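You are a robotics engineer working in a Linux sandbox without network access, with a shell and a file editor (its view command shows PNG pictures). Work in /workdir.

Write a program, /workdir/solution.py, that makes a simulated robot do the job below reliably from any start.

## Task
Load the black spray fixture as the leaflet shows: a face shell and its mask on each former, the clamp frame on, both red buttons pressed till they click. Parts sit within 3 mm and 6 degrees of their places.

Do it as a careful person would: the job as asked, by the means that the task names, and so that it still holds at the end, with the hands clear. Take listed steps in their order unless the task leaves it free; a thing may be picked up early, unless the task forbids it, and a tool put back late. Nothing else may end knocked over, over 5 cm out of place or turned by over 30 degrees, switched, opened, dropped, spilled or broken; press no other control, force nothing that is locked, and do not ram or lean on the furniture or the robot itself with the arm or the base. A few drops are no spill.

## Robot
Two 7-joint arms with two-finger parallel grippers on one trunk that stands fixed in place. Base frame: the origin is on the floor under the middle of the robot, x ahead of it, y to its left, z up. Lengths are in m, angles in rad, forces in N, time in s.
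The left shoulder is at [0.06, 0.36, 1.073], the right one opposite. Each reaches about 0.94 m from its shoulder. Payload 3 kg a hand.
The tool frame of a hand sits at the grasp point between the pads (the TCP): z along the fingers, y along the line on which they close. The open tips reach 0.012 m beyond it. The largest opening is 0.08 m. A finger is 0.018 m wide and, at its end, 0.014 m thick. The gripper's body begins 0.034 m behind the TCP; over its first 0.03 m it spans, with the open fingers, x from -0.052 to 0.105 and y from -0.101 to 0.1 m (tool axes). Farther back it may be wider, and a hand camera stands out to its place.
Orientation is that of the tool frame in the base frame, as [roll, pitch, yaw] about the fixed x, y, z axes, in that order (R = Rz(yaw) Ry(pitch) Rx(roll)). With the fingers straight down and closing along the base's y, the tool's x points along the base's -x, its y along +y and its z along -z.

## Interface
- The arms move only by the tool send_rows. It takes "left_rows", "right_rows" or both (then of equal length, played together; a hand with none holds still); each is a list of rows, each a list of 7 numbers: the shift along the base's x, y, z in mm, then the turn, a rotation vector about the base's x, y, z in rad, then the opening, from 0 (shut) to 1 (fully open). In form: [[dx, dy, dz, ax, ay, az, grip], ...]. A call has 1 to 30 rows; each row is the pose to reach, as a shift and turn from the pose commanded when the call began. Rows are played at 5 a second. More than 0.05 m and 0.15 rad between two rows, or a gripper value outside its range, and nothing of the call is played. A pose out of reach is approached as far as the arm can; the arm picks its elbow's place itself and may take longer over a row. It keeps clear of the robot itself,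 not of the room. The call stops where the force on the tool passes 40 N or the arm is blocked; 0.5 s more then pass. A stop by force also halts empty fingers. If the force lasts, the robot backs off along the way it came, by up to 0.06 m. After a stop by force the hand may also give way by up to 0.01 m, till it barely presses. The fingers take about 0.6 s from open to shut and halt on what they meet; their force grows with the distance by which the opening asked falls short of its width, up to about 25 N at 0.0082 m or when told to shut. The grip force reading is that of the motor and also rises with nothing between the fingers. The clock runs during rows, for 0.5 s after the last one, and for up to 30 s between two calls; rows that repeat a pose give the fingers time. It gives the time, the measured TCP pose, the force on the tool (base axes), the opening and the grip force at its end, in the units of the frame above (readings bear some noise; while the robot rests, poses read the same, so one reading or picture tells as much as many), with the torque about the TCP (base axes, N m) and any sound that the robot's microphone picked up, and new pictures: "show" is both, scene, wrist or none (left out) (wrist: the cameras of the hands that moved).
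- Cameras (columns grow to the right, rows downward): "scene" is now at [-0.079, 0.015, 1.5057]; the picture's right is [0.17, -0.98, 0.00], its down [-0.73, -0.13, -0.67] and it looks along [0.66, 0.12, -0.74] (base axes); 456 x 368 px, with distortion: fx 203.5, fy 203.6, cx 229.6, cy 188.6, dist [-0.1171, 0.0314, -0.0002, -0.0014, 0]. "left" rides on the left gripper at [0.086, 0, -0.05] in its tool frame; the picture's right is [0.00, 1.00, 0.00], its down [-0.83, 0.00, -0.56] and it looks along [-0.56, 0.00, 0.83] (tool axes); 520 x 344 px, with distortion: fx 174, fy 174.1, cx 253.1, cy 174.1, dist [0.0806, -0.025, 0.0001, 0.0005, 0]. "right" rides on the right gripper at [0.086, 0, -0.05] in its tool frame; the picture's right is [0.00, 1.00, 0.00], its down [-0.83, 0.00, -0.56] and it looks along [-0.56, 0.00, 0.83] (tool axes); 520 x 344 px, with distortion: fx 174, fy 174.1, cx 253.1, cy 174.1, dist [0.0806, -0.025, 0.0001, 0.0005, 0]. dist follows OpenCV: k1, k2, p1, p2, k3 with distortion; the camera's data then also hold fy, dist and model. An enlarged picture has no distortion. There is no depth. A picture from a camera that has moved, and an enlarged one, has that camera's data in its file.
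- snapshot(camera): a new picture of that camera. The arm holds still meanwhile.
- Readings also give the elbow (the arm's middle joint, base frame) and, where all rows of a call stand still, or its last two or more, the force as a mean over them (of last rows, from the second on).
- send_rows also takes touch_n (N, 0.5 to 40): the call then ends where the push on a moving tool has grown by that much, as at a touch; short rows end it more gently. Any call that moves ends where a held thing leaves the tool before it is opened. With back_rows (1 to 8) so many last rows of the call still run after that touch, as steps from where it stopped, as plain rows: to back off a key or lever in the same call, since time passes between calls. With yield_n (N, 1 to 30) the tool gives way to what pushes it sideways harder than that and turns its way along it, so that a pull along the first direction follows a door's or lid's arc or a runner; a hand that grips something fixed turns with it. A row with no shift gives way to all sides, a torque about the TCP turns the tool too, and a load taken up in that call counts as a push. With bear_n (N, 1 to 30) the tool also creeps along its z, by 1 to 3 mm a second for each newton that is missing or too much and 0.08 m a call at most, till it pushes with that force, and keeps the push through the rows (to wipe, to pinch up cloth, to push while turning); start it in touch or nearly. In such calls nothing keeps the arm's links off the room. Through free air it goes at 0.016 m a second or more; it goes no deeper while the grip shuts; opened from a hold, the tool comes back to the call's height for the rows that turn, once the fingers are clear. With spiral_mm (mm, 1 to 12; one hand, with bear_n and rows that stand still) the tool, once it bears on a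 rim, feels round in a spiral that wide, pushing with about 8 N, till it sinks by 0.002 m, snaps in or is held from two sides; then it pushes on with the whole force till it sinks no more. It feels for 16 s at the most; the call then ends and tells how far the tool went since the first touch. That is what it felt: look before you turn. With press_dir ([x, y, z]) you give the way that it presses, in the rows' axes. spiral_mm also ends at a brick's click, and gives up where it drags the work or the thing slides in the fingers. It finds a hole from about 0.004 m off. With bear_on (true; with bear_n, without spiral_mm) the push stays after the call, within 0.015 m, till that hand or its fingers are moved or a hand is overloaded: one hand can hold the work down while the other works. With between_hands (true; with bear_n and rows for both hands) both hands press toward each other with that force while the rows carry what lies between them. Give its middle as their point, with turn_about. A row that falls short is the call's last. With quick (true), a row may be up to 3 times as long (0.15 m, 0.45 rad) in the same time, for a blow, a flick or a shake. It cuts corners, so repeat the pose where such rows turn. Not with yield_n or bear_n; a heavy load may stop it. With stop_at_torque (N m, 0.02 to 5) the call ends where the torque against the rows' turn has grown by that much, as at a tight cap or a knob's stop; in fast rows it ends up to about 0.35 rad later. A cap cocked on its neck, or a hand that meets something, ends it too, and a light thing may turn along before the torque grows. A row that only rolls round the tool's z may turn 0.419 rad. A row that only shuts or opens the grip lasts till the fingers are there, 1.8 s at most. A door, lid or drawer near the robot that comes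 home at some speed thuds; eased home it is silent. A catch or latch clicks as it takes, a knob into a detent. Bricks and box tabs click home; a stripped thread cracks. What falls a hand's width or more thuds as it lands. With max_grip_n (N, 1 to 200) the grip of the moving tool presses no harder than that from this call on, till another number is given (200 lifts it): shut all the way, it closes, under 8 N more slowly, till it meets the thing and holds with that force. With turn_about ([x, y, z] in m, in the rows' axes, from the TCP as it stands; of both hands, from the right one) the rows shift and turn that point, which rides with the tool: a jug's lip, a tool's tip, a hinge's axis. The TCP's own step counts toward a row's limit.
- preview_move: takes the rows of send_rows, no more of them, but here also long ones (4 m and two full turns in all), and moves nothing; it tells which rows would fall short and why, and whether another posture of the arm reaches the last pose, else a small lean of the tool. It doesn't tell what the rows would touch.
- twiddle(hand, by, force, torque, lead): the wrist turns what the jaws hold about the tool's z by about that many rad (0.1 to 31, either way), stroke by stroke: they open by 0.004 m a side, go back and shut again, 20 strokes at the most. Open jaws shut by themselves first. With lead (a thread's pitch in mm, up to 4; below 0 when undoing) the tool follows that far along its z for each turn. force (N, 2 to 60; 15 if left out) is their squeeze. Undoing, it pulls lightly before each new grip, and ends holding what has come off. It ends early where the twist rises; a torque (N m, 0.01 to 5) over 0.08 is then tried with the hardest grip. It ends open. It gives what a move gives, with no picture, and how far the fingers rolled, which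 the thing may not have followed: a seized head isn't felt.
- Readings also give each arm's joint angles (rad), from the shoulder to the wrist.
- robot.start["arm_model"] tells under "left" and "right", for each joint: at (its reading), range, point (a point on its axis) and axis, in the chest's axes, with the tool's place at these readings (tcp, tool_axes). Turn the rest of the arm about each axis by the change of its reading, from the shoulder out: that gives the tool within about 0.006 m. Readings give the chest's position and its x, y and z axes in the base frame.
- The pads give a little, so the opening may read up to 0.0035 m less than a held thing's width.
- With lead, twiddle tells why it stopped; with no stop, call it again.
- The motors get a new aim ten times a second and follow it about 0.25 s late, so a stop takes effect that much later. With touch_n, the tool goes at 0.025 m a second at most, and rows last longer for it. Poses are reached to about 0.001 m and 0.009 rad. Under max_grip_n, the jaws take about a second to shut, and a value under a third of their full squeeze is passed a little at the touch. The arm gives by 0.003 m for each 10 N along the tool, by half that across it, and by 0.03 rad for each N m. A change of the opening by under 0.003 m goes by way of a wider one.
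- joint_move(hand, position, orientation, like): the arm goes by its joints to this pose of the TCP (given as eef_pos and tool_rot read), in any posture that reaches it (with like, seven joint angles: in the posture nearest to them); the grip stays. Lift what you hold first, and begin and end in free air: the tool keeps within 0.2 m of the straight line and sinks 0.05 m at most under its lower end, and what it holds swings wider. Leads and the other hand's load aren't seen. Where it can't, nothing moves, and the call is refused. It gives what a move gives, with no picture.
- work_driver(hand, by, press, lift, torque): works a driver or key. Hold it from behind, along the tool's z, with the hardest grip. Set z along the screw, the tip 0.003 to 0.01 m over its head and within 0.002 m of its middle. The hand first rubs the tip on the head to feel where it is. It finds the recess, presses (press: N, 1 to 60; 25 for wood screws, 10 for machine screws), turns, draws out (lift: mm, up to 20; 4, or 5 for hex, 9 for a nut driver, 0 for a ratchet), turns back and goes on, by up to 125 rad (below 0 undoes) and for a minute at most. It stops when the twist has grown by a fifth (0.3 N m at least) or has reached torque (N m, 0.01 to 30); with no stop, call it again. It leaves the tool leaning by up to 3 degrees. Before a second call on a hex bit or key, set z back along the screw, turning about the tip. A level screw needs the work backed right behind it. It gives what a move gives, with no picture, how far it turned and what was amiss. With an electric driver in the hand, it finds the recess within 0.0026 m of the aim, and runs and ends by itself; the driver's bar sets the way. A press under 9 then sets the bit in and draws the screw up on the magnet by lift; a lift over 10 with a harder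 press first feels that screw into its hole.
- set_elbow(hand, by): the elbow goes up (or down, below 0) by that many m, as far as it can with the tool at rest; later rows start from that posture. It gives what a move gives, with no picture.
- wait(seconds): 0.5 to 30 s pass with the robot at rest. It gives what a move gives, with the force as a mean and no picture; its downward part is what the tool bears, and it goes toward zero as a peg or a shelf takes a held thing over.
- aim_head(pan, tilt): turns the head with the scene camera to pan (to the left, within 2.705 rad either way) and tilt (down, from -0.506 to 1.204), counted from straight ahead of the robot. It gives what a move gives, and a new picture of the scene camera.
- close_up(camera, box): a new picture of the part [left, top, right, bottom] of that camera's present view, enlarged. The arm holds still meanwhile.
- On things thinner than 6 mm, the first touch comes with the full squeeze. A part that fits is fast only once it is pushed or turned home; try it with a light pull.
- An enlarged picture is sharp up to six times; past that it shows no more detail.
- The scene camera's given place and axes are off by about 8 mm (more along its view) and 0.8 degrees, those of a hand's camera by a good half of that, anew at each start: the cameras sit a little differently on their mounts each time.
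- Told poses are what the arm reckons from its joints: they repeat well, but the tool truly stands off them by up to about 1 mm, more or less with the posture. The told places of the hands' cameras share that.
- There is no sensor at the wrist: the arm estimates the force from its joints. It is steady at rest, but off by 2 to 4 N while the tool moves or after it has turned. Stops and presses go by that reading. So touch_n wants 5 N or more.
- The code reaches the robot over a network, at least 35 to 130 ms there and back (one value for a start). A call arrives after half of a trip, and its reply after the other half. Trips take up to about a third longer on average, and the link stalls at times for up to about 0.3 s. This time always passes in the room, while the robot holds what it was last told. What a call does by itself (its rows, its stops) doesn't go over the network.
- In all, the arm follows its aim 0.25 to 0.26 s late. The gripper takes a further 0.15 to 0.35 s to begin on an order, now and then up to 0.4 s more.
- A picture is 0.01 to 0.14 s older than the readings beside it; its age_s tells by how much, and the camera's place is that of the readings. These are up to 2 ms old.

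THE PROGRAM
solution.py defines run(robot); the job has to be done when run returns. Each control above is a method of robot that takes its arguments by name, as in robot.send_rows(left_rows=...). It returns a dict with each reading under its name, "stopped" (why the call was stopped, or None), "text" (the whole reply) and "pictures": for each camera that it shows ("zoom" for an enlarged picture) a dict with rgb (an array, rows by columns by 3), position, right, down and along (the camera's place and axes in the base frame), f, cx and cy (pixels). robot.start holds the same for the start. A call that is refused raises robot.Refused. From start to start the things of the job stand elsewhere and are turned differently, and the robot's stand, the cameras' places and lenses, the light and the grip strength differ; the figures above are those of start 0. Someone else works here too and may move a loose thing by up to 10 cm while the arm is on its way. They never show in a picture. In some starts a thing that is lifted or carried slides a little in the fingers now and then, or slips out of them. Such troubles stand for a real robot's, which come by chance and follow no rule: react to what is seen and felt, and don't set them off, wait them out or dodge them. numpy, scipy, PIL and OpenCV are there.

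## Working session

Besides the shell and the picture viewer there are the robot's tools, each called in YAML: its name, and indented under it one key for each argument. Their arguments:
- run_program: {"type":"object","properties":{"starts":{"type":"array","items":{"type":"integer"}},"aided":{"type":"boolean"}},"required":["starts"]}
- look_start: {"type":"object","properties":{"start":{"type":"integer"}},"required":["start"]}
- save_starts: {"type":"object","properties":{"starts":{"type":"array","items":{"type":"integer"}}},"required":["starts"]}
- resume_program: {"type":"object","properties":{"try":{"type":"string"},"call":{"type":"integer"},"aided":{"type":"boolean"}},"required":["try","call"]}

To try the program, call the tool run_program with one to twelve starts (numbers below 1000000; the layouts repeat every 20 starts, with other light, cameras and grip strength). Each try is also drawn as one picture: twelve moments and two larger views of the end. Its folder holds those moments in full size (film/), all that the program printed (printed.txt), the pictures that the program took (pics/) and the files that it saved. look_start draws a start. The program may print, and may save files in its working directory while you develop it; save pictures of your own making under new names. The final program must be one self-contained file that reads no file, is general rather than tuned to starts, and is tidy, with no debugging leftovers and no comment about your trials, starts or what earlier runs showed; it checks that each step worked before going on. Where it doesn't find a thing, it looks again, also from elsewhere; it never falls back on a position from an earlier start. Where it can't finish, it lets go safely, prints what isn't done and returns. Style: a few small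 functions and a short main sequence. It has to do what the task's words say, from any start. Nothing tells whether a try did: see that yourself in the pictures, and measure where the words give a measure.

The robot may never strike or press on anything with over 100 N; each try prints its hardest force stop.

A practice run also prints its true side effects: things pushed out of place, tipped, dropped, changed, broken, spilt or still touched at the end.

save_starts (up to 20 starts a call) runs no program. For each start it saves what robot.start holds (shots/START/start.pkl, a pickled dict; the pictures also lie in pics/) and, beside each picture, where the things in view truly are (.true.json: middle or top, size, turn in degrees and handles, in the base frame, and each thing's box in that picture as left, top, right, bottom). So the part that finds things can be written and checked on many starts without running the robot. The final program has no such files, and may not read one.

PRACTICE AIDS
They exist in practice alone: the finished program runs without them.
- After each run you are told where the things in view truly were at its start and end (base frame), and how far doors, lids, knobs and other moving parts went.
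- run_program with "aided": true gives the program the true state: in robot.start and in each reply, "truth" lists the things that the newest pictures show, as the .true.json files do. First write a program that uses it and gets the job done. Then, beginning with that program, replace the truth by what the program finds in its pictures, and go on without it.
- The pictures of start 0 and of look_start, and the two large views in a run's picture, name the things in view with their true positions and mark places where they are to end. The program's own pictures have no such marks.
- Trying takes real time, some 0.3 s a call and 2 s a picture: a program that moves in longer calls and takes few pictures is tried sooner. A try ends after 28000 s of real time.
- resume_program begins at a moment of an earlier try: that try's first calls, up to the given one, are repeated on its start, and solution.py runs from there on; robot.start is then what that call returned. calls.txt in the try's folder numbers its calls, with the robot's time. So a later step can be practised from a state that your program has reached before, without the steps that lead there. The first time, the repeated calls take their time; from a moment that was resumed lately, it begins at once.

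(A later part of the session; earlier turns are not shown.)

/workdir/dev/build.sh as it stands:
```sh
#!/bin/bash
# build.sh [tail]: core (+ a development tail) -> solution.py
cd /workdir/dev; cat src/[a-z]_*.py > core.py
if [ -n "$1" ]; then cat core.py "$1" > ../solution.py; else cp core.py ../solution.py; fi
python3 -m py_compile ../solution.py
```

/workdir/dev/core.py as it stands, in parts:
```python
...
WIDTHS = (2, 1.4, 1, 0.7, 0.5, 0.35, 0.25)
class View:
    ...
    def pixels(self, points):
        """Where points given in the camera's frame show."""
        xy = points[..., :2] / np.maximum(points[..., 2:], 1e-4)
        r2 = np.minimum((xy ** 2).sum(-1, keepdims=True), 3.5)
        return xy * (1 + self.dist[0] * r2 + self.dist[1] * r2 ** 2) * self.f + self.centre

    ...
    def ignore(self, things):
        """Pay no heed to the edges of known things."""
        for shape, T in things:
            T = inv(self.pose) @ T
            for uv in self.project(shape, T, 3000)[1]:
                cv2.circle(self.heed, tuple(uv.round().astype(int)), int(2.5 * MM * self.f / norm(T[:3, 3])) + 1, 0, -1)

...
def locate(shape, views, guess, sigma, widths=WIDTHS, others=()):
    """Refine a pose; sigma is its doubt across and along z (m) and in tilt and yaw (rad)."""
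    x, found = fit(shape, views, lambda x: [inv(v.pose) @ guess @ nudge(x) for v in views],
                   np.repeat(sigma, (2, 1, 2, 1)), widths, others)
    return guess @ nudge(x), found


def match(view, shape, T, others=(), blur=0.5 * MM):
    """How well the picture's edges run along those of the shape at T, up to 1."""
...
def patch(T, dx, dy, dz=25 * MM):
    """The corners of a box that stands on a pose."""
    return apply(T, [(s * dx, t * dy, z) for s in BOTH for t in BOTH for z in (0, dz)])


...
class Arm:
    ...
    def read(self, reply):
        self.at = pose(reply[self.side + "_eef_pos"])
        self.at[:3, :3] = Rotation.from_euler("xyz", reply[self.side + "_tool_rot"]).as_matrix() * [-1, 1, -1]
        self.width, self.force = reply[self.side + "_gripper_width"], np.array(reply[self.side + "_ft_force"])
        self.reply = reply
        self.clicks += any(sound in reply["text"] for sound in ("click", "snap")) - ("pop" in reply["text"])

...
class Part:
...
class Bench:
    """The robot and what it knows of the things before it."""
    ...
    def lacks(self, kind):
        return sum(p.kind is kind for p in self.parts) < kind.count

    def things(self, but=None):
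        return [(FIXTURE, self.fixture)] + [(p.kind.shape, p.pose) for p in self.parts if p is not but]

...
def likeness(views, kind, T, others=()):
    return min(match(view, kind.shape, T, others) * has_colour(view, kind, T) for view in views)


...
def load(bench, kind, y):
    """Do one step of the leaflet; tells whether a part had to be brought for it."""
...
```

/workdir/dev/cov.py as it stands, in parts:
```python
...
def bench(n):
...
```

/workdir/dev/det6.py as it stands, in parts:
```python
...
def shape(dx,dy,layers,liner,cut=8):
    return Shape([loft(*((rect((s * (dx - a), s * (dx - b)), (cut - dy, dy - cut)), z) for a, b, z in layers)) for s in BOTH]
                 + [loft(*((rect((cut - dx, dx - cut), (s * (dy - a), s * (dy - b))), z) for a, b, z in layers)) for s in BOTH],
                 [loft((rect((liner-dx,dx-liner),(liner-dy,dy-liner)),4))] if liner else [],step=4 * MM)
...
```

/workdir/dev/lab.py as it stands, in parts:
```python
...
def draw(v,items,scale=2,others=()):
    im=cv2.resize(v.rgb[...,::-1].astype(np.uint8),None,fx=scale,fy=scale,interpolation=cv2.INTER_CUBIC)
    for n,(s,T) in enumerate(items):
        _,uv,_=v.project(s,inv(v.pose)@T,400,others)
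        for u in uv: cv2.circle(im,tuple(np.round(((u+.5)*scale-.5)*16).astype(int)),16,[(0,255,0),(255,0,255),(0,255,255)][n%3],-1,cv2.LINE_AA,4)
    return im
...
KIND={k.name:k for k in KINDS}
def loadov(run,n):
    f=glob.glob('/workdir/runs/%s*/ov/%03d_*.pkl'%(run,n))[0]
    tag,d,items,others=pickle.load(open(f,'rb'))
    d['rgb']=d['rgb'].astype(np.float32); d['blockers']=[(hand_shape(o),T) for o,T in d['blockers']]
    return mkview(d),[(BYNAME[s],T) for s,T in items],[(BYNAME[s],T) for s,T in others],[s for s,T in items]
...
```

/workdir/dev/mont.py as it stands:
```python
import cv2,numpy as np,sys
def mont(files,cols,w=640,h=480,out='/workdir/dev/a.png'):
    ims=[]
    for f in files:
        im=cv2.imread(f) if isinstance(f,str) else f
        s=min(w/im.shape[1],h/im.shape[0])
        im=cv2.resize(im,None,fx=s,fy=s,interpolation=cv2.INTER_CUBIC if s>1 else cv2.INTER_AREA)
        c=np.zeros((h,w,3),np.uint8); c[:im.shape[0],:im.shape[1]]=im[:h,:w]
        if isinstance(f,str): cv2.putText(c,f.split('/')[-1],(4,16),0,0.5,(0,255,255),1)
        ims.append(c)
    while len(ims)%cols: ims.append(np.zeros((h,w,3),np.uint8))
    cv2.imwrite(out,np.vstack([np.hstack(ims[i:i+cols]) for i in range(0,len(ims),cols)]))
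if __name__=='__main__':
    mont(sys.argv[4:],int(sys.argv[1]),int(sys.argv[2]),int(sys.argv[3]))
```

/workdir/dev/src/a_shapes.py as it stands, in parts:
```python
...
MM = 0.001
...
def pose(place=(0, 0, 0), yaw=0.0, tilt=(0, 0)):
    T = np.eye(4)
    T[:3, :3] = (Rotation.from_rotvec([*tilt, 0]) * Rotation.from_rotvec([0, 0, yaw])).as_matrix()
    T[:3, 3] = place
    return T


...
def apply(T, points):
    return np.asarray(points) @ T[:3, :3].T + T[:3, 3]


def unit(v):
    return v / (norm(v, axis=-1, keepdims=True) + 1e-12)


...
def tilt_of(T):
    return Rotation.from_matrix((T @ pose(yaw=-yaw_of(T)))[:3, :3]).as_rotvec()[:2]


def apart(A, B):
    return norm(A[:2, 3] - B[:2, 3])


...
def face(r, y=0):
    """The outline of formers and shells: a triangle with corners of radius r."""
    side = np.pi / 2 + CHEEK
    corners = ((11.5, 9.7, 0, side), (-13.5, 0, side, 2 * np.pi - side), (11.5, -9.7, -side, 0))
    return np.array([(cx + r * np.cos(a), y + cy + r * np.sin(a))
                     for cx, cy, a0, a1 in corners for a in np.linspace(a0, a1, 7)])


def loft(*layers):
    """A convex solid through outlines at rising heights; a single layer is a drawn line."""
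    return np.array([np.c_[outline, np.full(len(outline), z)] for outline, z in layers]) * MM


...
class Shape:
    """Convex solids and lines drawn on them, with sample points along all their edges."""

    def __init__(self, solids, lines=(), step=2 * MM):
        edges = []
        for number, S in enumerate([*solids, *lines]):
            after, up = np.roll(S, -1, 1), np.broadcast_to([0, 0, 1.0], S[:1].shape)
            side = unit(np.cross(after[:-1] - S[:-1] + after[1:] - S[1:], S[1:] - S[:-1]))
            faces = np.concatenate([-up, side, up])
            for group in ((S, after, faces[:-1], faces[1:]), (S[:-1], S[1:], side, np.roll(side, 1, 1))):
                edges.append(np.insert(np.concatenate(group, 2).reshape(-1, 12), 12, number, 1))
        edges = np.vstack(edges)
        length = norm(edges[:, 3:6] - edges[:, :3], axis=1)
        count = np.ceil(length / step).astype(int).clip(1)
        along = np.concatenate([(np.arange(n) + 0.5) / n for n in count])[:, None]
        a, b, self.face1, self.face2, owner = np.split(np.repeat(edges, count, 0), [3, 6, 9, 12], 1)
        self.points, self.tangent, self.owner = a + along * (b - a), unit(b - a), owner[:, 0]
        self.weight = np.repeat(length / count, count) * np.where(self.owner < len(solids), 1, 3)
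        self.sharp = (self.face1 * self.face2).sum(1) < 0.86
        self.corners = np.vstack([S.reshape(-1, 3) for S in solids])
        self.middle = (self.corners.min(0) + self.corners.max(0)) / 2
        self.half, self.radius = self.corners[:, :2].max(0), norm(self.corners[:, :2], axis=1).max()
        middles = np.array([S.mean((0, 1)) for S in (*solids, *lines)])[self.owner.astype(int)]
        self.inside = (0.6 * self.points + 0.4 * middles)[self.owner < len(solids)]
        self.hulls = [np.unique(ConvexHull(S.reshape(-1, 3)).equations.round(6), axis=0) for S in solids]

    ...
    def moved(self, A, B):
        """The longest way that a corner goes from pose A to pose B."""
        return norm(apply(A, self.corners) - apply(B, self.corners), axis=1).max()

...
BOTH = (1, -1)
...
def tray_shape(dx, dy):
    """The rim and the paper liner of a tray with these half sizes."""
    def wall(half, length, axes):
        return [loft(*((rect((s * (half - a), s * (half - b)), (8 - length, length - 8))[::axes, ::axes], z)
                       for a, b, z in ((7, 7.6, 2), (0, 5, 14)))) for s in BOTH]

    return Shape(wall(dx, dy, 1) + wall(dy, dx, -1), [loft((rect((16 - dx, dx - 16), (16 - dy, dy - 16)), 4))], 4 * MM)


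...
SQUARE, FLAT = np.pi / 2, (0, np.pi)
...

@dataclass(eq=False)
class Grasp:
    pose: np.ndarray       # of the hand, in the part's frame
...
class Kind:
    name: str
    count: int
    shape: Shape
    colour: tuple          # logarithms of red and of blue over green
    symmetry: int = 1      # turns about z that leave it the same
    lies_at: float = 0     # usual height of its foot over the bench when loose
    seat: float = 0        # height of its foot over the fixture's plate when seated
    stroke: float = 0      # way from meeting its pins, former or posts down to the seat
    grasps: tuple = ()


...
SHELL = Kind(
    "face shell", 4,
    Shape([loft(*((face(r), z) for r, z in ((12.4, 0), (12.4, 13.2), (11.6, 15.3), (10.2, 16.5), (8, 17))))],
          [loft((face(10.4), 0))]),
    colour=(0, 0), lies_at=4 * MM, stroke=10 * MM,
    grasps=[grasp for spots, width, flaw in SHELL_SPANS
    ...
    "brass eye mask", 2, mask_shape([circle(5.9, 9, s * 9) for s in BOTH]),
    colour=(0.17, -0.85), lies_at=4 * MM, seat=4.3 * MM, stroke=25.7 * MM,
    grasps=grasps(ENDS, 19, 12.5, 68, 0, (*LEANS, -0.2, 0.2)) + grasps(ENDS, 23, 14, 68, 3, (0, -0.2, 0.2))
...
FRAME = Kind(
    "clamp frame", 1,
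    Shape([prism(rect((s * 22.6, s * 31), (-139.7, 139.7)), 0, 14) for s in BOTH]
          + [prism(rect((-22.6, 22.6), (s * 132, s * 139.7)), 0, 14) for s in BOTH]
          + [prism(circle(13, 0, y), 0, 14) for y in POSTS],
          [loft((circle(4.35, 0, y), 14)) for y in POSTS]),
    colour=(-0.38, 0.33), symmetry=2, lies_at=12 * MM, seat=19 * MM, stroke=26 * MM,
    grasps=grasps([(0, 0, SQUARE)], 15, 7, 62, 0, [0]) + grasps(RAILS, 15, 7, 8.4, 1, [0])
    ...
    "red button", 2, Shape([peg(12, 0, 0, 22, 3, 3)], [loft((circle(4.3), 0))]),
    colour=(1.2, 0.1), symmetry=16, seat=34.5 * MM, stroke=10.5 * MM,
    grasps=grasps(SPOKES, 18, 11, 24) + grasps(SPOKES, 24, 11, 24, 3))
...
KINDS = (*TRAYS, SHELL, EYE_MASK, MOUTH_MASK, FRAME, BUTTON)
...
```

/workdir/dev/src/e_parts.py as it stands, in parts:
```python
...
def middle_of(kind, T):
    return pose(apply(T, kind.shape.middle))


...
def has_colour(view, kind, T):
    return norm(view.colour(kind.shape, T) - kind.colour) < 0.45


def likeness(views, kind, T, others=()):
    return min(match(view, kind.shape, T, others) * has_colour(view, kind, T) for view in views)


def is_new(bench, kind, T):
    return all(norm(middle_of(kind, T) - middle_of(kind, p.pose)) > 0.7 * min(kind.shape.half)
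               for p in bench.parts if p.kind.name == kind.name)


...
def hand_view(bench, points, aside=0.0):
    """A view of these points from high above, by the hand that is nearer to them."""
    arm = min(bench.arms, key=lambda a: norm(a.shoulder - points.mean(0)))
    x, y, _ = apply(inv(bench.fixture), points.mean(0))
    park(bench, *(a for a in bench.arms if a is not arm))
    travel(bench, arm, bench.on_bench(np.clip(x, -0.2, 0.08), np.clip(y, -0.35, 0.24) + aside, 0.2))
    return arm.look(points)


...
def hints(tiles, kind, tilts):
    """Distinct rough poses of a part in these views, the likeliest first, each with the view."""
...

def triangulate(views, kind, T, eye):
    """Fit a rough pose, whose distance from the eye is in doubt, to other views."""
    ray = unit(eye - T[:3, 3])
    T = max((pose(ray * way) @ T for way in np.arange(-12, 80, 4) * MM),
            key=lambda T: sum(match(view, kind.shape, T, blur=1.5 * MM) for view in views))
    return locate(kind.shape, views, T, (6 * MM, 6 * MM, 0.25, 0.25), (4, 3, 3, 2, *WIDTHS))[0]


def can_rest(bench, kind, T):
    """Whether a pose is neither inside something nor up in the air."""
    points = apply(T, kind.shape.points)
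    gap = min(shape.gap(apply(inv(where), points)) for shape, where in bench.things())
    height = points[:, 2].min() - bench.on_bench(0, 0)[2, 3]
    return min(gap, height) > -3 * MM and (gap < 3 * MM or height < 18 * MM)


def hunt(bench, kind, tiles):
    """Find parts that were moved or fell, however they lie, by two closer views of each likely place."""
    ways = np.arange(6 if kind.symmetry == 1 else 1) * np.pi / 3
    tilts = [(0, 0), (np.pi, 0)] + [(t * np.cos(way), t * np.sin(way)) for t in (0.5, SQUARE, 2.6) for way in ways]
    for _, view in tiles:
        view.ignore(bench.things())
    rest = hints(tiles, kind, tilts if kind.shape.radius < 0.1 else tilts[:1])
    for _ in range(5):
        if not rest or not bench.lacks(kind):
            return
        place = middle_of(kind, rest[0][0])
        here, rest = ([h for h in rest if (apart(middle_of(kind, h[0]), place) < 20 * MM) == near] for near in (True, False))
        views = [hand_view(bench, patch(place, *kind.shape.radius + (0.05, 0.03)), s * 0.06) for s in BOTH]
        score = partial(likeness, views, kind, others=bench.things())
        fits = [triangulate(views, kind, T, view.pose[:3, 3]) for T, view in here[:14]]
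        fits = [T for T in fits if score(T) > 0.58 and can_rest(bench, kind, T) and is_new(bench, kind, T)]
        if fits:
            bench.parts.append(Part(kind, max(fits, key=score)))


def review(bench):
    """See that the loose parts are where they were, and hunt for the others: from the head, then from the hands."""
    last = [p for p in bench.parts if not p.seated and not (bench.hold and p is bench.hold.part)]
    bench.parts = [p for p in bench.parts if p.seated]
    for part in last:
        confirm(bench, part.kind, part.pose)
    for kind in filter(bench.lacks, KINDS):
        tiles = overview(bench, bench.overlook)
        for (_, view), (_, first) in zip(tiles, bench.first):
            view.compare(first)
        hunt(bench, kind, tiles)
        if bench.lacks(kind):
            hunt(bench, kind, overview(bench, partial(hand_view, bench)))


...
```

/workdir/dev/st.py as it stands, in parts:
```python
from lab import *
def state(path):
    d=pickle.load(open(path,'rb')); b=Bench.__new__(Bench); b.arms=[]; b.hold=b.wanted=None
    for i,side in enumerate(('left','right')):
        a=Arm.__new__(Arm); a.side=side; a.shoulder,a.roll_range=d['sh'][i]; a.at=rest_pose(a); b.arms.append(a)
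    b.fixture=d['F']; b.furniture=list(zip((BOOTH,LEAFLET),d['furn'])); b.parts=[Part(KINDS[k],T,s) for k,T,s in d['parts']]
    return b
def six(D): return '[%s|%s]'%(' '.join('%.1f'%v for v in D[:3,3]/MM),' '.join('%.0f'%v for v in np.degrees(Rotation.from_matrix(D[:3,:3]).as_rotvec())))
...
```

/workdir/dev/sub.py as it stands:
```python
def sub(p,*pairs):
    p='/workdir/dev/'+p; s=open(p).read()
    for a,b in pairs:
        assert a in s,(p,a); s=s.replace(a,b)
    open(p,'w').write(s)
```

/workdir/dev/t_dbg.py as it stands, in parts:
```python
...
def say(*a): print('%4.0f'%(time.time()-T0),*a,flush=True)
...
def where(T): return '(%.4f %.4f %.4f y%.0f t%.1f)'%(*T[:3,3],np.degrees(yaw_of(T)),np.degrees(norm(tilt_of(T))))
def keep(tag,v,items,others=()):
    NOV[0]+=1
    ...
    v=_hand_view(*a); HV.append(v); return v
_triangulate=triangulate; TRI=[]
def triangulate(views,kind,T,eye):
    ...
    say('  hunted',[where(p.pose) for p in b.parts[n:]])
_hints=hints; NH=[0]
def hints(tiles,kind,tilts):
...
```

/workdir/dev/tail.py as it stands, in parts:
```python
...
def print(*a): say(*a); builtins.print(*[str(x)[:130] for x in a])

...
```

```bash
cd /workdir/dev; cat > tmp.py <<'E'
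from lab import *
import os
W=(5,4,4,3,3,2.5,2,2,1.5,1.5,1,1,.7,.5)
def tumble(shape,views,T): return locate(shape,views,T,(8*MM,8*MM,1,1),W)[0]
def variants(shape,T):
    middle=pose(shape.middle); tips=[np.multiply(w,12*MM/shape.half[::-1]) for w in ((0,0),(1,0),(-1,0),(0,1),(0,-1))]
    return [T@middle@pose(yaw=yaw,tilt=(over,0))@pose(tilt=tip)@inv(middle) for yaw,over,tip in product(FLAT,FLAT,tips)]
files=[f for f in sorted(glob.glob('/workdir/runs/*/ov/fits*.pk'))]
seen=set()
for f in files[int(sys.argv[1])::2]:
    run=f.split('/')[3]; n=int(f[-6:-3]); (v0,items,others,names),(v1,*_)=loadov(run,n),loadov(run,n+1); views=[v0,v1]; kind=KIND[names[0]]; s=kind.shape
    key=(run,kind.name,tuple((items[0][1][:2,3]/0.02).round()))
    if key in seen: continue
    seen.add(key)
    others=[o for o in others if norm(o[1]-items[0][1])>1e-6]
    score=lambda T:likeness(views,kind,T,others)
    t=time.time(); fits=[]
    for _,_,T,eye in pickle.load(open(f,'rb')):
        ray=unit(eye-T[:3,3])
        T=max((pose(ray*w)@T for w in np.arange(-12,80,4)*MM),key=lambda T:sum(match(v,s,T,blur=1.5*MM) for v in views))
        T=tumble(s,views,T); fits.append((score(T),T))
    out=[]
    for r in range(3):
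        up,dn=(max([x for x in fits if (x[1][2,2]>0)==u],key=lambda x:x[0],default=(0,np.eye(4))) for u in (True,False))
        out.append('%.2f@%.0f %.2f@%.0f'%(up[0],np.degrees(norm(tilt_of(up[1]))),dn[0],np.degrees(norm(tilt_of(dn[1])))))
        best=max(fits,key=lambda x:x[0])[1]
        if r<2: fits+=[(score(T),T) for T in (tumble(s,views,T) for T in variants(s,best))]
    print(run,n,kind.name[:10],' | '.join(out),apply(best,s.middle),'%.0fs'%(time.time()-t),flush=True)
E
python3 tmp.py 0 > p.out & python3 tmp.py 1; wait; cat p.out
```

```text
019_start3 19 face shell 0.19@83 0.33@102 | 0.23@69 0.33@102 | 0.23@69 0.33@102 [0.864 0.147 0.778] 6s
019_start3 23 face shell 0.38@87 0.29@96 | 0.45@87 0.37@95 | 0.45@87 0.37@95 [0.832 0.154 0.788] 6s
019_start3 27 face shell 0.48@40 0.56@144 | 0.48@40 0.59@143 | 0.48@40 0.59@143 [ 0.858 -0.021  0.79 ] 5s
021_start4 15 brass eye  0.41@29 0.73@161 | 0.53@17 0.73@161 | 0.53@17 0.73@161 [0.619 0.328 0.764] 14s
025_start4 43 face shell 0.84@25 0.79@167 | 0.87@21 0.79@167 | 0.87@21 0.79@167 [ 0.516 -0.163  0.768] 8s
025_start9 48 brass eye  0.78@1 0.31@163 | 0.78@1 0.33@172 | 0.78@1 0.33@172 [0.702 0.47  0.765] 15s
026_start24 73 steel mout 0.00@89 0.18@165 | 0.15@20 0.23@160 | 0.15@20 0.23@160 [ 0.506 -0.144  0.76 ] 11s
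026_start24 95 steel mout 0.77@1 0.41@163 | 0.77@1 0.41@163 | 0.77@1 0.41@163 [0.599 0.515 0.764] 14s
026_start29 65 face shell 0.94@18 0.69@160 | 0.94@18 0.69@160 | 0.94@18 0.69@160 [ 0.504 -0.126  0.771] 8s
026_start29 223 face shell 0.95@17 0.64@161 | 0.95@17 0.65@161 | 0.95@17 0.65@161 [ 0.506 -0.127  0.769] 8s
026_start34 51 brass eye  0.83@1 0.37@168 | 0.83@1 0.37@168 | 0.83@1 0.37@168 [0.599 0.453 0.765] 15s
026_start34 84 clamp fram 0.80@2 0.00@0 | 0.82@2 0.81@178 | 0.82@2 0.81@178 [0.505 0.104 0.796] 11s
026_start35 40 face shell 0.93@4 0.70@162 | 0.93@4 0.74@170 | 0.93@4 0.74@170 [ 0.506 -0.024  0.762] 7s
026_start35 81 face shell 0.93@29 0.74@159 | 0.93@29 0.95@150 | 0.93@29 0.95@150 [ 0.587 -0.088  0.765] 8s
026_start36 57 face shell 0.96@1 0.94@178 | 0.96@1 0.94@178 | 0.96@1 0.94@178 [0.456 0.031 0.775] 8s
026_start36 202 face shell 0.96@0 0.93@178 | 0.96@0 0.93@178 | 0.96@0 0.93@178 [0.403 0.035 0.766] 8s
026_start37 56 clamp fram 0.55@16 0.00@0 | 0.76@36 0.81@143 | 0.81@37 0.81@143 [0.641 0.096 0.774] 10s
026_start37 68 clamp fram 0.61@35 0.00@0 | 0.73@52 0.76@145 | 0.75@35 0.78@145 [0.644 0.099 0.765] 10s
026_start37 80 clamp fram 0.52@3 0.00@0 | 0.68@34 0.74@146 | 0.76@36 0.79@144 [0.643 0.099 0.766] 9s
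019_start3 17 face shell 0.45@87 0.22@107 | 0.47@87 0.32@94 | 0.48@88 0.32@94 [0.867 0.159 0.797] 6s
019_start3 21 face shell 0.17@81 0.32@94 | 0.29@73 0.35@104 | 0.53@83 0.40@94 [0.849 0.133 0.749] 6s
019_start3 25 face shell 0.51@81 0.42@97 | 0.51@81 0.42@97 | 0.51@81 0.42@97 [ 0.843 -0.275  0.781] 6s
020_start3 17 face shell 0.97@15 0.67@164 | 0.97@14 0.67@164 | 0.97@14 0.67@164 [0.586 0.037 0.776] 8s
022_start4 15 brass eye  0.40@29 0.76@162 | 0.47@16 0.76@162 | 0.47@16 0.76@162 [0.62  0.328 0.762] 15s
025_start4 73 steel mout 0.82@1 0.41@176 | 0.82@1 0.41@179 | 0.82@1 0.41@179 [0.749 0.394 0.765] 15s
025_start9 63 brass eye  0.78@1 0.29@160 | 0.78@1 0.33@171 | 0.78@1 0.33@171 [0.702 0.47  0.766] 14s
026_start24 48 brass eye  0.87@10 0.41@171 | 0.87@10 0.49@170 | 0.87@10 0.51@170 [0.588 0.21  0.779] 15s
026_start24 75 steel mout 0.83@20 0.44@162 | 0.83@20 0.54@157 | 0.83@20 0.54@157 [0.599 0.08  0.781] 13s
026_start24 117 steel mout 0.76@1 0.39@132 | 0.76@1 0.41@165 | 0.76@1 0.41@165 [0.598 0.514 0.765] 14s
026_start29 43 face shell 0.94@18 0.68@160 | 0.94@18 0.68@160 | 0.94@18 0.68@160 [ 0.504 -0.125  0.771] 8s
026_start34 74 clamp fram 0.83@11 0.00@0 | 0.83@11 0.83@169 | 0.83@11 0.83@169 [0.55  0.119 0.78 ] 10s
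026_start34 109 red button 0.93@0 0.36@100 | 0.94@0 0.67@179 | 0.94@0 0.67@179 [ 0.721 -0.138  0.76 ] 6s
026_start35 63 face shell 0.87@19 0.74@160 | 0.95@30 0.93@150 | 0.95@30 0.93@150 [ 0.587 -0.086  0.768] 8s
026_start36 37 face shell 0.90@30 0.59@164 | 0.90@30 0.69@161 | 0.90@30 0.69@161 [0.489 0.133 0.771] 8s
026_start36 83 face shell 0.97@2 0.93@178 | 0.97@2 0.93@178 | 0.97@2 0.93@178 [0.457 0.031 0.775] 8s
026_start36 182 face shell 0.96@2 0.94@178 | 0.96@2 0.94@178 | 0.96@2 0.94@178 [0.293 0.035 0.765] 8s
026_start36 228 face shell 0.96@0 0.93@178 | 0.96@0 0.93@178 | 0.96@0 0.93@178 [0.404 0.034 0.766] 7s
026_start37 62 clamp fram 0.55@4 0.00@0 | 0.70@35 0.74@145 | 0.70@35 0.74@145 [0.644 0.086 0.765] 10s
026_start37 74 clamp fram 0.55@4 0.00@0 | 0.71@34 0.78@145 | 0.76@36 0.79@144 [0.643 0.094 0.767] 10s
```

```bash
cd /workdir/dev; cat > tmp2.py <<'E'
from lab import *
ims=[]
for run,ns in (('025_start4',(43,44)),('026_start36',(37,38)),('026_start36',(182,183))):
    for n in ns:
        v,items,others,_=loadov(run,n); s,T=items[0]
        c=v.pixels(apply(inv(v.pose)@T,s.middle)); r=int(45*MM*v.f/(inv(v.pose)@T)[2,3])*3; x,y=(c*3).astype(int)
        print(run,n,'%.2f'%match(v,s,T,others[:-1]),np.degrees(tilt_of(T)),apply(T,s.middle))
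        ims.append(cv2.resize(draw(v,[(s,T)],3)[max(0,y-r):y+r,max(0,x-r):x+r],(420,420)))
mont([ims[i] for i in (0,2,4,1,3,5)],3,420,420)
E
python3 tmp2.py; grep -n -A12 "\[43, 44\]" /workdir/runs/025_start4/log.txt | cut -c1-170;  grep -B14 "\[43, 44\]" /workdir/runs/025_start4/log.txt | grep -i "trouble\|meas\|lower"| cut -c1-170
```

```text
025_start4 43 0.90 [-0.601 -0.055] [ 0.514 -0.162  0.763]
025_start4 44 0.81 [-0.601 -0.055] [ 0.514 -0.162  0.763]
026_start36 37 0.96 [-0.427 -1.741] [0.49  0.134 0.77 ]
026_start36 38 0.96 [-0.427 -1.741] [0.49  0.134 0.77 ]
026_start36 182 0.97 [-0.778 -0.627] [0.293 0.035 0.765]
026_start36 183 0.96 [-0.778 -0.627] [0.293 0.035 0.765]
57: 297 [43, 44]   place (0.5155 -0.1624 0.7547 y-12 t0.6) 0.86@1/-12 0.83@17/-14 0.81@165/-177 0.79@16/-16 0.74@159/-132 0.70@174/-127 0.67@21/-130 0.63@28/-120
58- 297   hunted ['(0.5155 -0.1624 0.7547 y-12 t0.6)']
59- 297 LOAD 5 face shell -102 clock 222.8
60- 304 [45] spot face shell (0.5155 -0.1622 0.7544 y-12 t0.2) d[0.0 0.2 0.2|0.0 -0.2 -0.4] m0.91
61- 307 [46] spot face shell (0.5160 -0.1618 0.7544 y-12 t0.2) d[0.3 0.5 0.2|0.1 -0.2 0.7] m0.82
62- 307 grip face shell right grasp [6.4 -2.0 16.0|0.0 0.0 21.2] at (0.5160 -0.1618 0.7544 y-12 t0.2)
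63- 315   width 42.3 clock 234.3
64- 327 [47]   meas shift [-1.2 -0.6 0.4|-0.0 -0.0 -0.9] part-goal [-0.9 -1.3 17.4|-0.2 -0.1 -1.3] m 0.80/0.76
65- 329   before lower [-0.6 -0.5 12.1|0.3 0.4 0.1]
66- 335   lower True [-0.1 0.1 0.7|0.2 -0.1 0.3] F [-5.1 -2.4  4.2]
67- 340 [48] spot face shell (0.5899 -0.0023 0.7624 y-0 t0.2) d[0.1 0.4 0.2|0.1 -0.2 -0.4] m0.96
68- 347 INSPECT [49] face  0.92 face  0.95 face  0.93 face  0.94
69- 347 LOAD 6 brass eye mask 102 clock 252.4
 226 Trouble: a face shell is not where it was
```

View /workdir/dev/a.png

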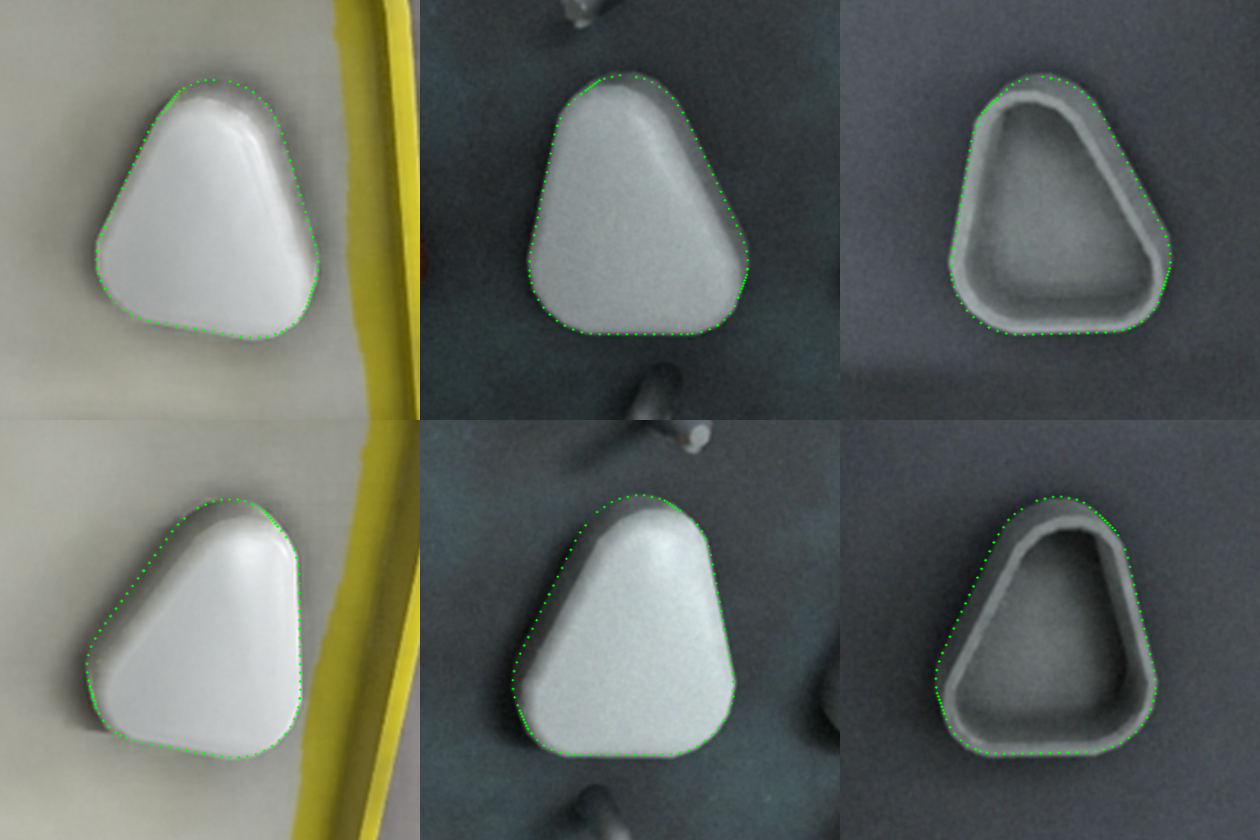

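```bash
cd /workdir/dev; cat > tmp.py <<'E'
from lab import *
import os
W=(5,4,4,3,3,2.5,2,2,1.5,1.5,1,1,.7,.5)
def mk(w):
    s=Shape([loft(*((face(r), z) for r, z in ((12.4, 0), (12.4, 13.2), (11.6, 15.3), (10.2, 16.5), (8, 17))))],[loft((face(10.4), 0)),loft((face(12.4),13.2))])
    s.weight[s.owner==2]*=w/3; return s
def variants(shape,T):
    middle=pose(shape.middle); tips=[np.multiply(w,12*MM/shape.half[::-1]) for w in ((0,0),(1,0),(-1,0),(0,1),(0,-1))]
    return [T@middle@pose(tilt=(over,0))@pose(tilt=tip)@inv(middle) for over,tip in product(FLAT,tips)]
CASES=[('020_start3',17,15),('025_start4',43,0),('026_start29',43,16),('026_start29',144,14),('026_start35',40,2),('026_start35',63,150),('026_start36',37,0),('026_start36',57,179)]
for w in map(float,sys.argv[1:]):
  s=mk(w); kind=replace(SHELL,shape=s); print('crease',w)
  for run,n,truth in CASES:
    f=glob.glob('/workdir/runs/%s/ov/fits%03d.pk'%(run,n))[0]
    (v0,items,others,names),(v1,*_)=loadov(run,n),loadov(run,n+1); views=[v0,v1]
    others=[o for o in others if norm(o[1]-items[0][1])>1e-6]
    score=lambda T:np.mean([match(v,s,T,others) for v in views])
    def both(T): return [locate(s,views,T,(8*MM,8*MM,1,1),W)[0],locate(s,views,T,(4*MM,4*MM,.1,.2),(3,2,*WIDTHS))[0]]
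    fits=[]
    for _,_,T,eye in pickle.load(open(f,'rb')):
        ray=unit(eye-T[:3,3])
        T=max((pose(ray*x)@T for x in np.arange(-12,80,4)*MM),key=lambda T:sum(match(v,s,T,blur=1.5*MM) for v in views))
        fits+=[(score(T),T) for T in both(T)]
    for r in range(2):
        best=max(fits,key=lambda x:x[0])[1]
        fits+=[(score(T),T) for V in variants(s,best) for T in both(V)]
    tl=lambda T:np.degrees(norm(tilt_of(T)))
    good=max([x for x in fits if abs(tl(x[1])-truth)<5 and x[0]>0.7],key=lambda x:x[0],default=(0,np.eye(4)))
    bad=[x for x in fits if s.moved(x[1],good[1])>5*MM]
    up,dn=(max([x for x in bad if (x[1][2,2]>0)==u],key=lambda x:x[0],default=(0,np.eye(4))) for u in (True,False))
    print('  ',run,n,'true %.2f@%.0f | wrong up %.2f@%.0f down %.2f@%.0f'%(good[0],tl(good[1]),up[0],tl(up[1]),dn[0],tl(dn[1])),flush=True)
E
python3 tmp.py 0.01 0.3 > p.out & python3 tmp.py 0.6 1; wait; cat p.out
```

```text
crease 0.6
   020_start3 17 true 0.96@14 | wrong up 0.91@8 down 0.74@164
   025_start4 43 true 0.88@1 | wrong up 0.87@13 down 0.81@167
   026_start29 43 true 0.88@15 | wrong up 0.82@16 down 0.68@159
   026_start29 144 true 0.89@14 | wrong up 0.81@15 down 0.66@161
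   026_start35 40 true 0.95@3 | wrong up 0.93@8 down 0.77@170
   026_start35 63 true 0.95@150 | wrong up 0.95@30 down 0.77@161
   026_start36 37 true 0.96@2 | wrong up 0.88@25 down 0.76@159
   026_start36 57 true 0.94@178 | wrong up 0.97@1 down 0.84@171
crease 1.0
   020_start3 17 true 0.96@14 | wrong up 0.90@8 down 0.75@164
   025_start4 43 true 0.89@1 | wrong up 0.88@18 down 0.81@166
   026_start29 43 true 0.85@15 | wrong up 0.82@17 down 0.67@159
   026_start29 144 true 0.86@14 | wrong up 0.82@17 down 0.66@161
   026_start35 40 true 0.95@3 | wrong up 0.92@8 down 0.78@170
   026_start35 63 true 0.94@150 | wrong up 0.95@30 down 0.77@151
   026_start36 37 true 0.96@2 | wrong up 0.90@21 down 0.79@175
   026_start36 57 true 0.94@178 | wrong up 0.97@1 down 0.83@171
crease 0.01
   020_start3 17 true 0.98@14 | wrong up 0.95@27 down 0.71@162
   025_start4 43 true 0.86@3 | wrong up 0.91@21 down 0.81@167
   026_start29 43 true 0.94@17 | wrong up 0.82@32 down 0.69@160
   026_start29 144 true 0.95@16 | wrong up 0.83@34 down 0.66@162
   026_start35 40 true 0.95@3 | wrong up 0.92@32 down 0.79@172
   026_start35 63 true 0.94@150 | wrong up 0.95@30 down 0.82@143
   026_start36 37 true 0.96@4 | wrong up 0.93@31 down 0.77@165
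   026_start36 57 true 0.94@178 | wrong up 0.97@1 down 0.85@172
crease 0.3
   020_start3 17 true 0.97@14 | wrong up 0.95@4 down 0.73@160
   025_start4 43 true 0.87@1 | wrong up 0.86@14 down 0.81@166
   026_start29 43 true 0.91@15 | wrong up 0.80@32 down 0.68@160
   026_start29 144 true 0.91@14 | wrong up 0.82@26 down 0.66@161
   026_start35 40 true 0.95@3 | wrong up 0.93@7 down 0.79@165
   026_start35 63 true 0.95@150 | wrong up 0.95@30 down 0.78@159
   026_start36 37 true 0.96@1 | wrong up 0.89@27 down 0.78@174
   026_start36 57 true 0.95@178 | wrong up 0.96@1 down 0.85@172
```

```bash
cd /workdir/dev; python3 - <<'E'
from sub import sub
sub('src/a_shapes.py',
('''    """Convex solids and lines drawn on them, with sample points along all their edges."""

    def __init__(self, solids, lines=(), step=2 * MM):
        edges = []
        for number, S in enumerate([*solids, *lines]):''',
'''    """Convex solids, and bold and faint lines on them, with sample points along all their edges."""

    def __init__(self, solids, lines=(), faint=(), step=2 * MM):
        edges, pieces = [], [*solids, *lines, *faint]
        for number, S in enumerate(pieces):'''),
('''owner[:, 0]
        self.weight = np.repeat(length / count, count) * np.where(self.owner < len(solids), 1, 3)''',
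'''owner[:, 0].astype(int)
        boldness = np.repeat((1, 3, 0.6), (len(solids), len(lines), len(faint)))
        self.weight = np.repeat(length / count, count) * boldness[self.owner]'''),
('''for S in (*solids, *lines)])[self.owner.astype(int)]''','''for S in pieces])[self.owner]'''),
('''          [loft((face(10.4), 0))]),''','''          [loft((face(10.4), 0))], [loft((face(12.4), 13.2))]),'''),
('''(16 - dy, dy - 16)), 4))], 4 * MM)''','''(16 - dy, dy - 16)), 4))], step=4 * MM)'''),
('''@dataclass(eq=False)
class Kind:''','''TUMBLES = ((0, 0), (np.pi, 0), *((t * np.cos(way), t * np.sin(way)) for t in (0.5, SQUARE, 2.6) for way in np.arange(6) * np.pi / 3))


@dataclass(eq=False)
class Kind:'''),
('''    grasps: tuple = ()
''','''    tumbles: tuple = TUMBLES[:1]     # tilts in which it is hunted for
    grasps: tuple = ()
'''),
('''colour=(0, 0), lies_at=4 * MM, stroke=10 * MM,''','''colour=(0, 0), lies_at=4 * MM, stroke=10 * MM, tumbles=TUMBLES,'''),
('''seat=4.3 * MM, stroke=25.7 * MM,''','''seat=4.3 * MM, stroke=25.7 * MM, tumbles=TUMBLES,'''),
('''seat=19 * MM, stroke=26 * MM,''','''seat=19 * MM, stroke=26 * MM, tumbles=[(0, t) for t in (0, 0.5, 1, 1.5)],'''),
('''seat=34.5 * MM, stroke=10.5 * MM,''','''seat=34.5 * MM, stroke=10.5 * MM, tumbles=[(t, 0) for t in (0, 0.5, SQUARE, 2.6, np.pi)],'''))
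s=open('src/e_parts.py').read()
a,b=s.index('def triangulate('),s.index('def can_rest(')
s=s[:a]+'''def slide(views, shape, T, eye):
    """Move a rough pose toward the eye that saw it, to where it best suits other views."""
    ray = unit(eye - T[:3, 3])
    return max((pose(ray * way) @ T for way in np.arange(-12, 80, 4) * MM),
               key=lambda T: sum(match(view, shape, T, blur=1.5 * MM) for view in views))


def variants(kind, T):
    """A pose turned round, turned over and tipped in the ways that leave much the same outline."""
    middle = pose(kind.shape.middle)
    tips = np.array([(0, 0), (1, 0), (-1, 0), (0, 1), (0, -1)]) * 12 * MM / kind.shape.half[::-1]
    return [T @ middle @ pose(yaw=yaw, tilt=(over, 0)) @ pose(tilt=tip) @ inv(middle)
            for yaw, over, tip in product(FLAT[:1 + (kind.symmetry == 1)], FLAT[:1 + (kind is not FRAME)], tips)]


'''+s[b:]
a,b=s.index('def hunt('),s.index('def review(')
s=s[:a]+'''def identify(bench, kind, views, guesses):
    """The pose, grown from rough guesses, in which a part best explains these views; None if there is none."""
    def merit(T):      # flat is likelier, and an upturned part has the outline of an upright one too
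        return likeness(views, kind, T, bench.things()) + 0.03 * (abs(T[2, 2]) > 0.995) + 0.06 * (T[2, 2] < -0.3)

    fits = []
    for least in (0.45, 0.55, 0.66):
        fitted = [locate(kind.shape, views, T, sigma, widths)[0] for T in guesses for sigma, widths in
                  (((4 * MM, 4 * MM, 0.1, 0.2), (3, 2, *WIDTHS)), ((8 * MM, 8 * MM, 1, 1), np.geomspace(5, 0.5, 14)))]
        fits += [(merit(T), T) for T in fitted if is_new(bench, kind, T) and can_rest(bench, kind, T)]
        score, best = max(fits, key=lambda f: f[0], default=(0, None))
        if score < least:
            return None
        guesses = variants(kind, best)
    return best


def hunt(bench, kind, tiles):
    """Find parts that were moved or fell, however they lie, by two closer views of each likely place."""
    for _, view in tiles:
        view.ignore(bench.things())
    rest = hints(tiles, kind, kind.tumbles)
    for _ in range(5):
        if not rest or not bench.lacks(kind):
            return
        place = middle_of(kind, rest[0][0])
        here, rest = ([h for h in rest if (apart(middle_of(kind, h[0]), place) < 20 * MM) == near] for near in (True, False))
        views = [hand_view(bench, patch(place, *kind.shape.radius + (0.05, 0.03)), s * 0.11) for s in BOTH]
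        T = identify(bench, kind, views, [slide(views, kind.shape, T, view.pose[:3, 3]) for T, view in here[:14]])
        if T is not None:
            bench.parts.append(Part(kind, T))


'''+s[b:]
open('src/e_parts.py','w').write(s)
sub('src/e_parts.py',
('''return min(match(view, kind.shape, T, others) * has_colour(view, kind, T) for view in views)''',
 '''scores = [match(view, kind.shape, T, others) * has_colour(view, kind, T) for view in views]
    return min(np.mean(scores), min(scores) + 0.1)'''),
('''np.clip(y, -0.35, 0.24) + aside, 0.2))''','''np.clip(y, -0.3, 0.2) + aside, 0.2))'''))
s=open('t_dbg.py').read()
a,b=s.index('_triangulate=triangulate'),s.index('_hints=hints')
s=s[:a]+'''_identify=identify
def identify(b,kind,views,guesses):
    t=time.time(); T=_identify(b,kind,views,guesses); R=guesses[0] if T is None else T
    ns=[keep('hunt',v,[(kind.shape,R)],b.things()) for v in views]; pickle.dump(guesses,open('ov/guess%03d.pk'%ns[0],'wb'))
    say(ns,'  place','NONE' if T is None else '',where(R),' '.join('%.2f'%match(v,kind.shape,R,b.things()) for v in views),'middle',apply(R,kind.shape.middle)/MM,'%.0f s'%(time.time()-t)); return T
_hunt=hunt
def hunt(b,kind,tiles):
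    say('HUNT',kind.name,'hand' if tiles[0][1].blockers else 'head'); return _hunt(b,kind,tiles)
'''+s[b:]
open('t_dbg.py','w').write(s)
E
./build.sh; cat > tmp.py <<'E'
from st import *
import os
seen=set(); jobs=[]
for f in sorted(glob.glob('/workdir/runs/*/ov/fits*.pk')):
    run=f.split('/')[3]; n=int(f[-6:-3]); v0,items,others,names=loadov(run,n)
    key=(run,names[0],tuple((items[0][1][:2,3]/0.04).round()))
    if key not in seen: seen.add(key); jobs.append((f,run,n))
for f,run,n in jobs[int(sys.argv[1])::2]:
    (v0,items,others,names),(v1,*_)=loadov(run,n),loadov(run,n+1); views=[v0,v1]; kind=KIND[names[0]]; s=kind.shape
    b=Bench.__new__(Bench); b.fixture=others[0][1]; b.parts=[Part([k for k in KINDS if k.shape is sh][0],T) for sh,T in others[1:] if s is not sh or apart(T,items[0][1])>0.02]
    t=time.time(); T=identify(b,kind,views,[slide(views,s,T,eye) for _,_,T,eye in pickle.load(open(f,'rb'))])
    print(run,n,kind.name[:10],'NONE' if T is None else ('%.2f@%.0f'%(likeness(views,kind,T,b.things()),np.degrees(norm(tilt_of(T)))),apply(T,s.middle)),'%.0fs'%(time.time()-t),flush=True)
E
python3 tmp.py 0 > p.out & python3 tmp.py 1 > p2.out; wait; sort p.out p2.out
```

```text
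019_start3 17 face shell NONE 2s
019_start3 21 face shell NONE 2s
019_start3 23 face shell NONE 6s
019_start3 25 face shell NONE 9s
019_start3 27 face shell NONE 9s
020_start3 17 face shell ('0.95@5', array([0.586, 0.038, 0.777])) 12s
021_start4 15 brass eye  ('0.77@162', array([0.619, 0.328, 0.764])) 21s
022_start4 15 brass eye  ('0.79@162', array([0.62 , 0.328, 0.762])) 21s
025_start4 43 face shell ('0.88@1', array([ 0.514, -0.162,  0.763])) 12s
025_start4 73 steel mout ('0.84@1', array([0.749, 0.394, 0.765])) 22s
025_start9 48 brass eye  ('0.81@1', array([0.702, 0.47 , 0.765])) 23s
026_start24 48 brass eye  ('0.90@11', array([0.588, 0.21 , 0.779])) 21s
026_start24 73 steel mout NONE 4s
026_start24 75 steel mout ('0.86@20', array([0.599, 0.08 , 0.781])) 19s
026_start24 95 steel mout ('0.78@1', array([0.599, 0.515, 0.764])) 22s
026_start29 43 face shell ('0.88@15', array([ 0.504, -0.125,  0.771])) 12s
026_start34 109 red button ('0.94@0', array([ 0.721, -0.138,  0.76 ])) 5s
026_start34 51 brass eye  ('0.86@1', array([0.599, 0.453, 0.765])) 22s
026_start34 74 clamp fram ('0.83@11', array([0.55 , 0.119, 0.781])) 5s
026_start34 84 clamp fram ('0.82@2', array([0.505, 0.104, 0.796])) 6s
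026_start35 40 face shell ('0.95@3', array([ 0.506, -0.025,  0.762])) 12s
026_start35 63 face shell ('0.95@151', array([ 0.587, -0.087,  0.766])) 12s
026_start36 155 face shell ('0.92@178', array([0.455, 0.044, 0.77 ])) 12s
026_start36 182 face shell ('0.95@178', array([0.293, 0.035, 0.76 ])) 12s
026_start36 202 face shell ('0.94@178', array([0.403, 0.035, 0.762])) 11s
026_start36 37 face shell ('0.96@2', array([0.489, 0.134, 0.77 ])) 12s
026_start36 57 face shell ('0.94@178', array([0.456, 0.032, 0.77 ])) 12s
026_start37 56 clamp fram NONE 1s
026_start37 80 clamp fram NONE 1s
```

```bash
cd /workdir/dev; grep -B8 -A2 "limit at 40" /workdir/runs/026_start35/log.txt | cut -c1-230 | head -16; grep -n "force on the tool passed" /workdir/runs/026_start35/calls.txt | cut -c1-300 | head -3; n=$(grep -n "force on the tool passed" /workdir/runs/026_start35/calls.txt | head -1 | cut -d: -f1); sed -n "$((n-5)),$((n+1))p" /workdir/runs/026_start35/calls.txt | cut -c1-260
```

```text
 458 [56] spot red button (0.7546 -0.1783 0.7501 y-4 t0.0) d[0.2 0.1 -0.0|0.0 0.0 -1.3] m0.89
 463 HUNT face shell head
 518   tiles [57, 58, 59, 60, 61, 62]
 553 [63, 64]   place (0.5923 -0.0904 0.7570 y-16 t22.3) 0.81@22/-16 0.80@16/-16 0.76@151/-123 0.74@30/-12 0.73@159/-158 0.72@29/-15 0.70@160/-152 0.56@153/-1
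 553   hunted ['(0.5923 -0.0904 0.7570 y-16 t22.3)']
 553 LOAD 6 face shell -102 clock 319.8
 554 RELAY
 571 [65] spot face shell (0.5941 -0.0889 0.7575 y-15 t22.3) d[1.4 2.0 -0.0|-0.0 0.0 0.6] m0.74
 574    move left STOP stopped in row 3 (left hand): the force on the tool passed its limit at 40 N (the readings are from after the stop); the commanded pose is now the measured one miss [-0.2 -0.9 13.6|0.3 0.3 -0.1] F [ 2.4 -3.9
 574 Trouble: the left arm was stopped (stopped in row 3 (left hand): the force on the tool passed its limit at 40 N (the readings are from after the stop); the commanded pose is now the measured one)
 574 LETGO clock 338.1 ['(0.5769 -0.0807 0.8190 y-37 t22.1)', '(0.3298 -0.4803 1.1231 y0 t0.2)']
 584 [66] spot tray (0.6653 0.3932 0.7502 y0 t0.5) d[0.0 -0.3 0.0|0.5 -0.1 -0.0] m0.85sed: invalid option -- '5'
Usage: sed [OPTION]... {script-only-if-no-other-script} [input-file]...

  -n, --quiet, --silent
                 suppress automatic printing of pattern space
      --debug
                 annotate program execution
  -e script, --expression=script
                 add the script to the commands to be executed
  -f script-file, --file=script-file
                 add the contents of script-file to the commands to be executed
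  --follow-symlinks
                 follow symlinks when processing in place
  -i[SUFFIX], --in-place[=SUFFIX]
                 edit files in place (makes backup if SUFFIX supplied)
  -l N, --line-length=N
                 specify the desired line-wrap length for the 'l' command
  --posix
                 disable all GNU extensions.
  -E, -r, --regexp-extended
                 use extended regular expressions in the script
                 (for portability use POSIX -E).
  -s, --separate
                 consider files as separate rather than as a single,
                 continuous long stream.
      --sandbox
                 operate in sandbox mode (disable e/r/w commands).
  -u, --unbuffered
                 load minimal amounts of data from the input files and flush
                 the output buffers more often
  -z, --null-data
                 separate lines by NUL characters
      --help     display this help and exit
      --version  output version information and exit

If no -e, --expression, -f, or --file option is given, then the first
non-option argument is taken as the sed script to interpret.  All
remaining arguments are names of input files; if no input files are
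specified, then the standard input is read.

GNU sed home page: <https://www.gnu.org/software/sed/>.
General help using GNU software: <https://www.gnu.org/gethelp/>.
```

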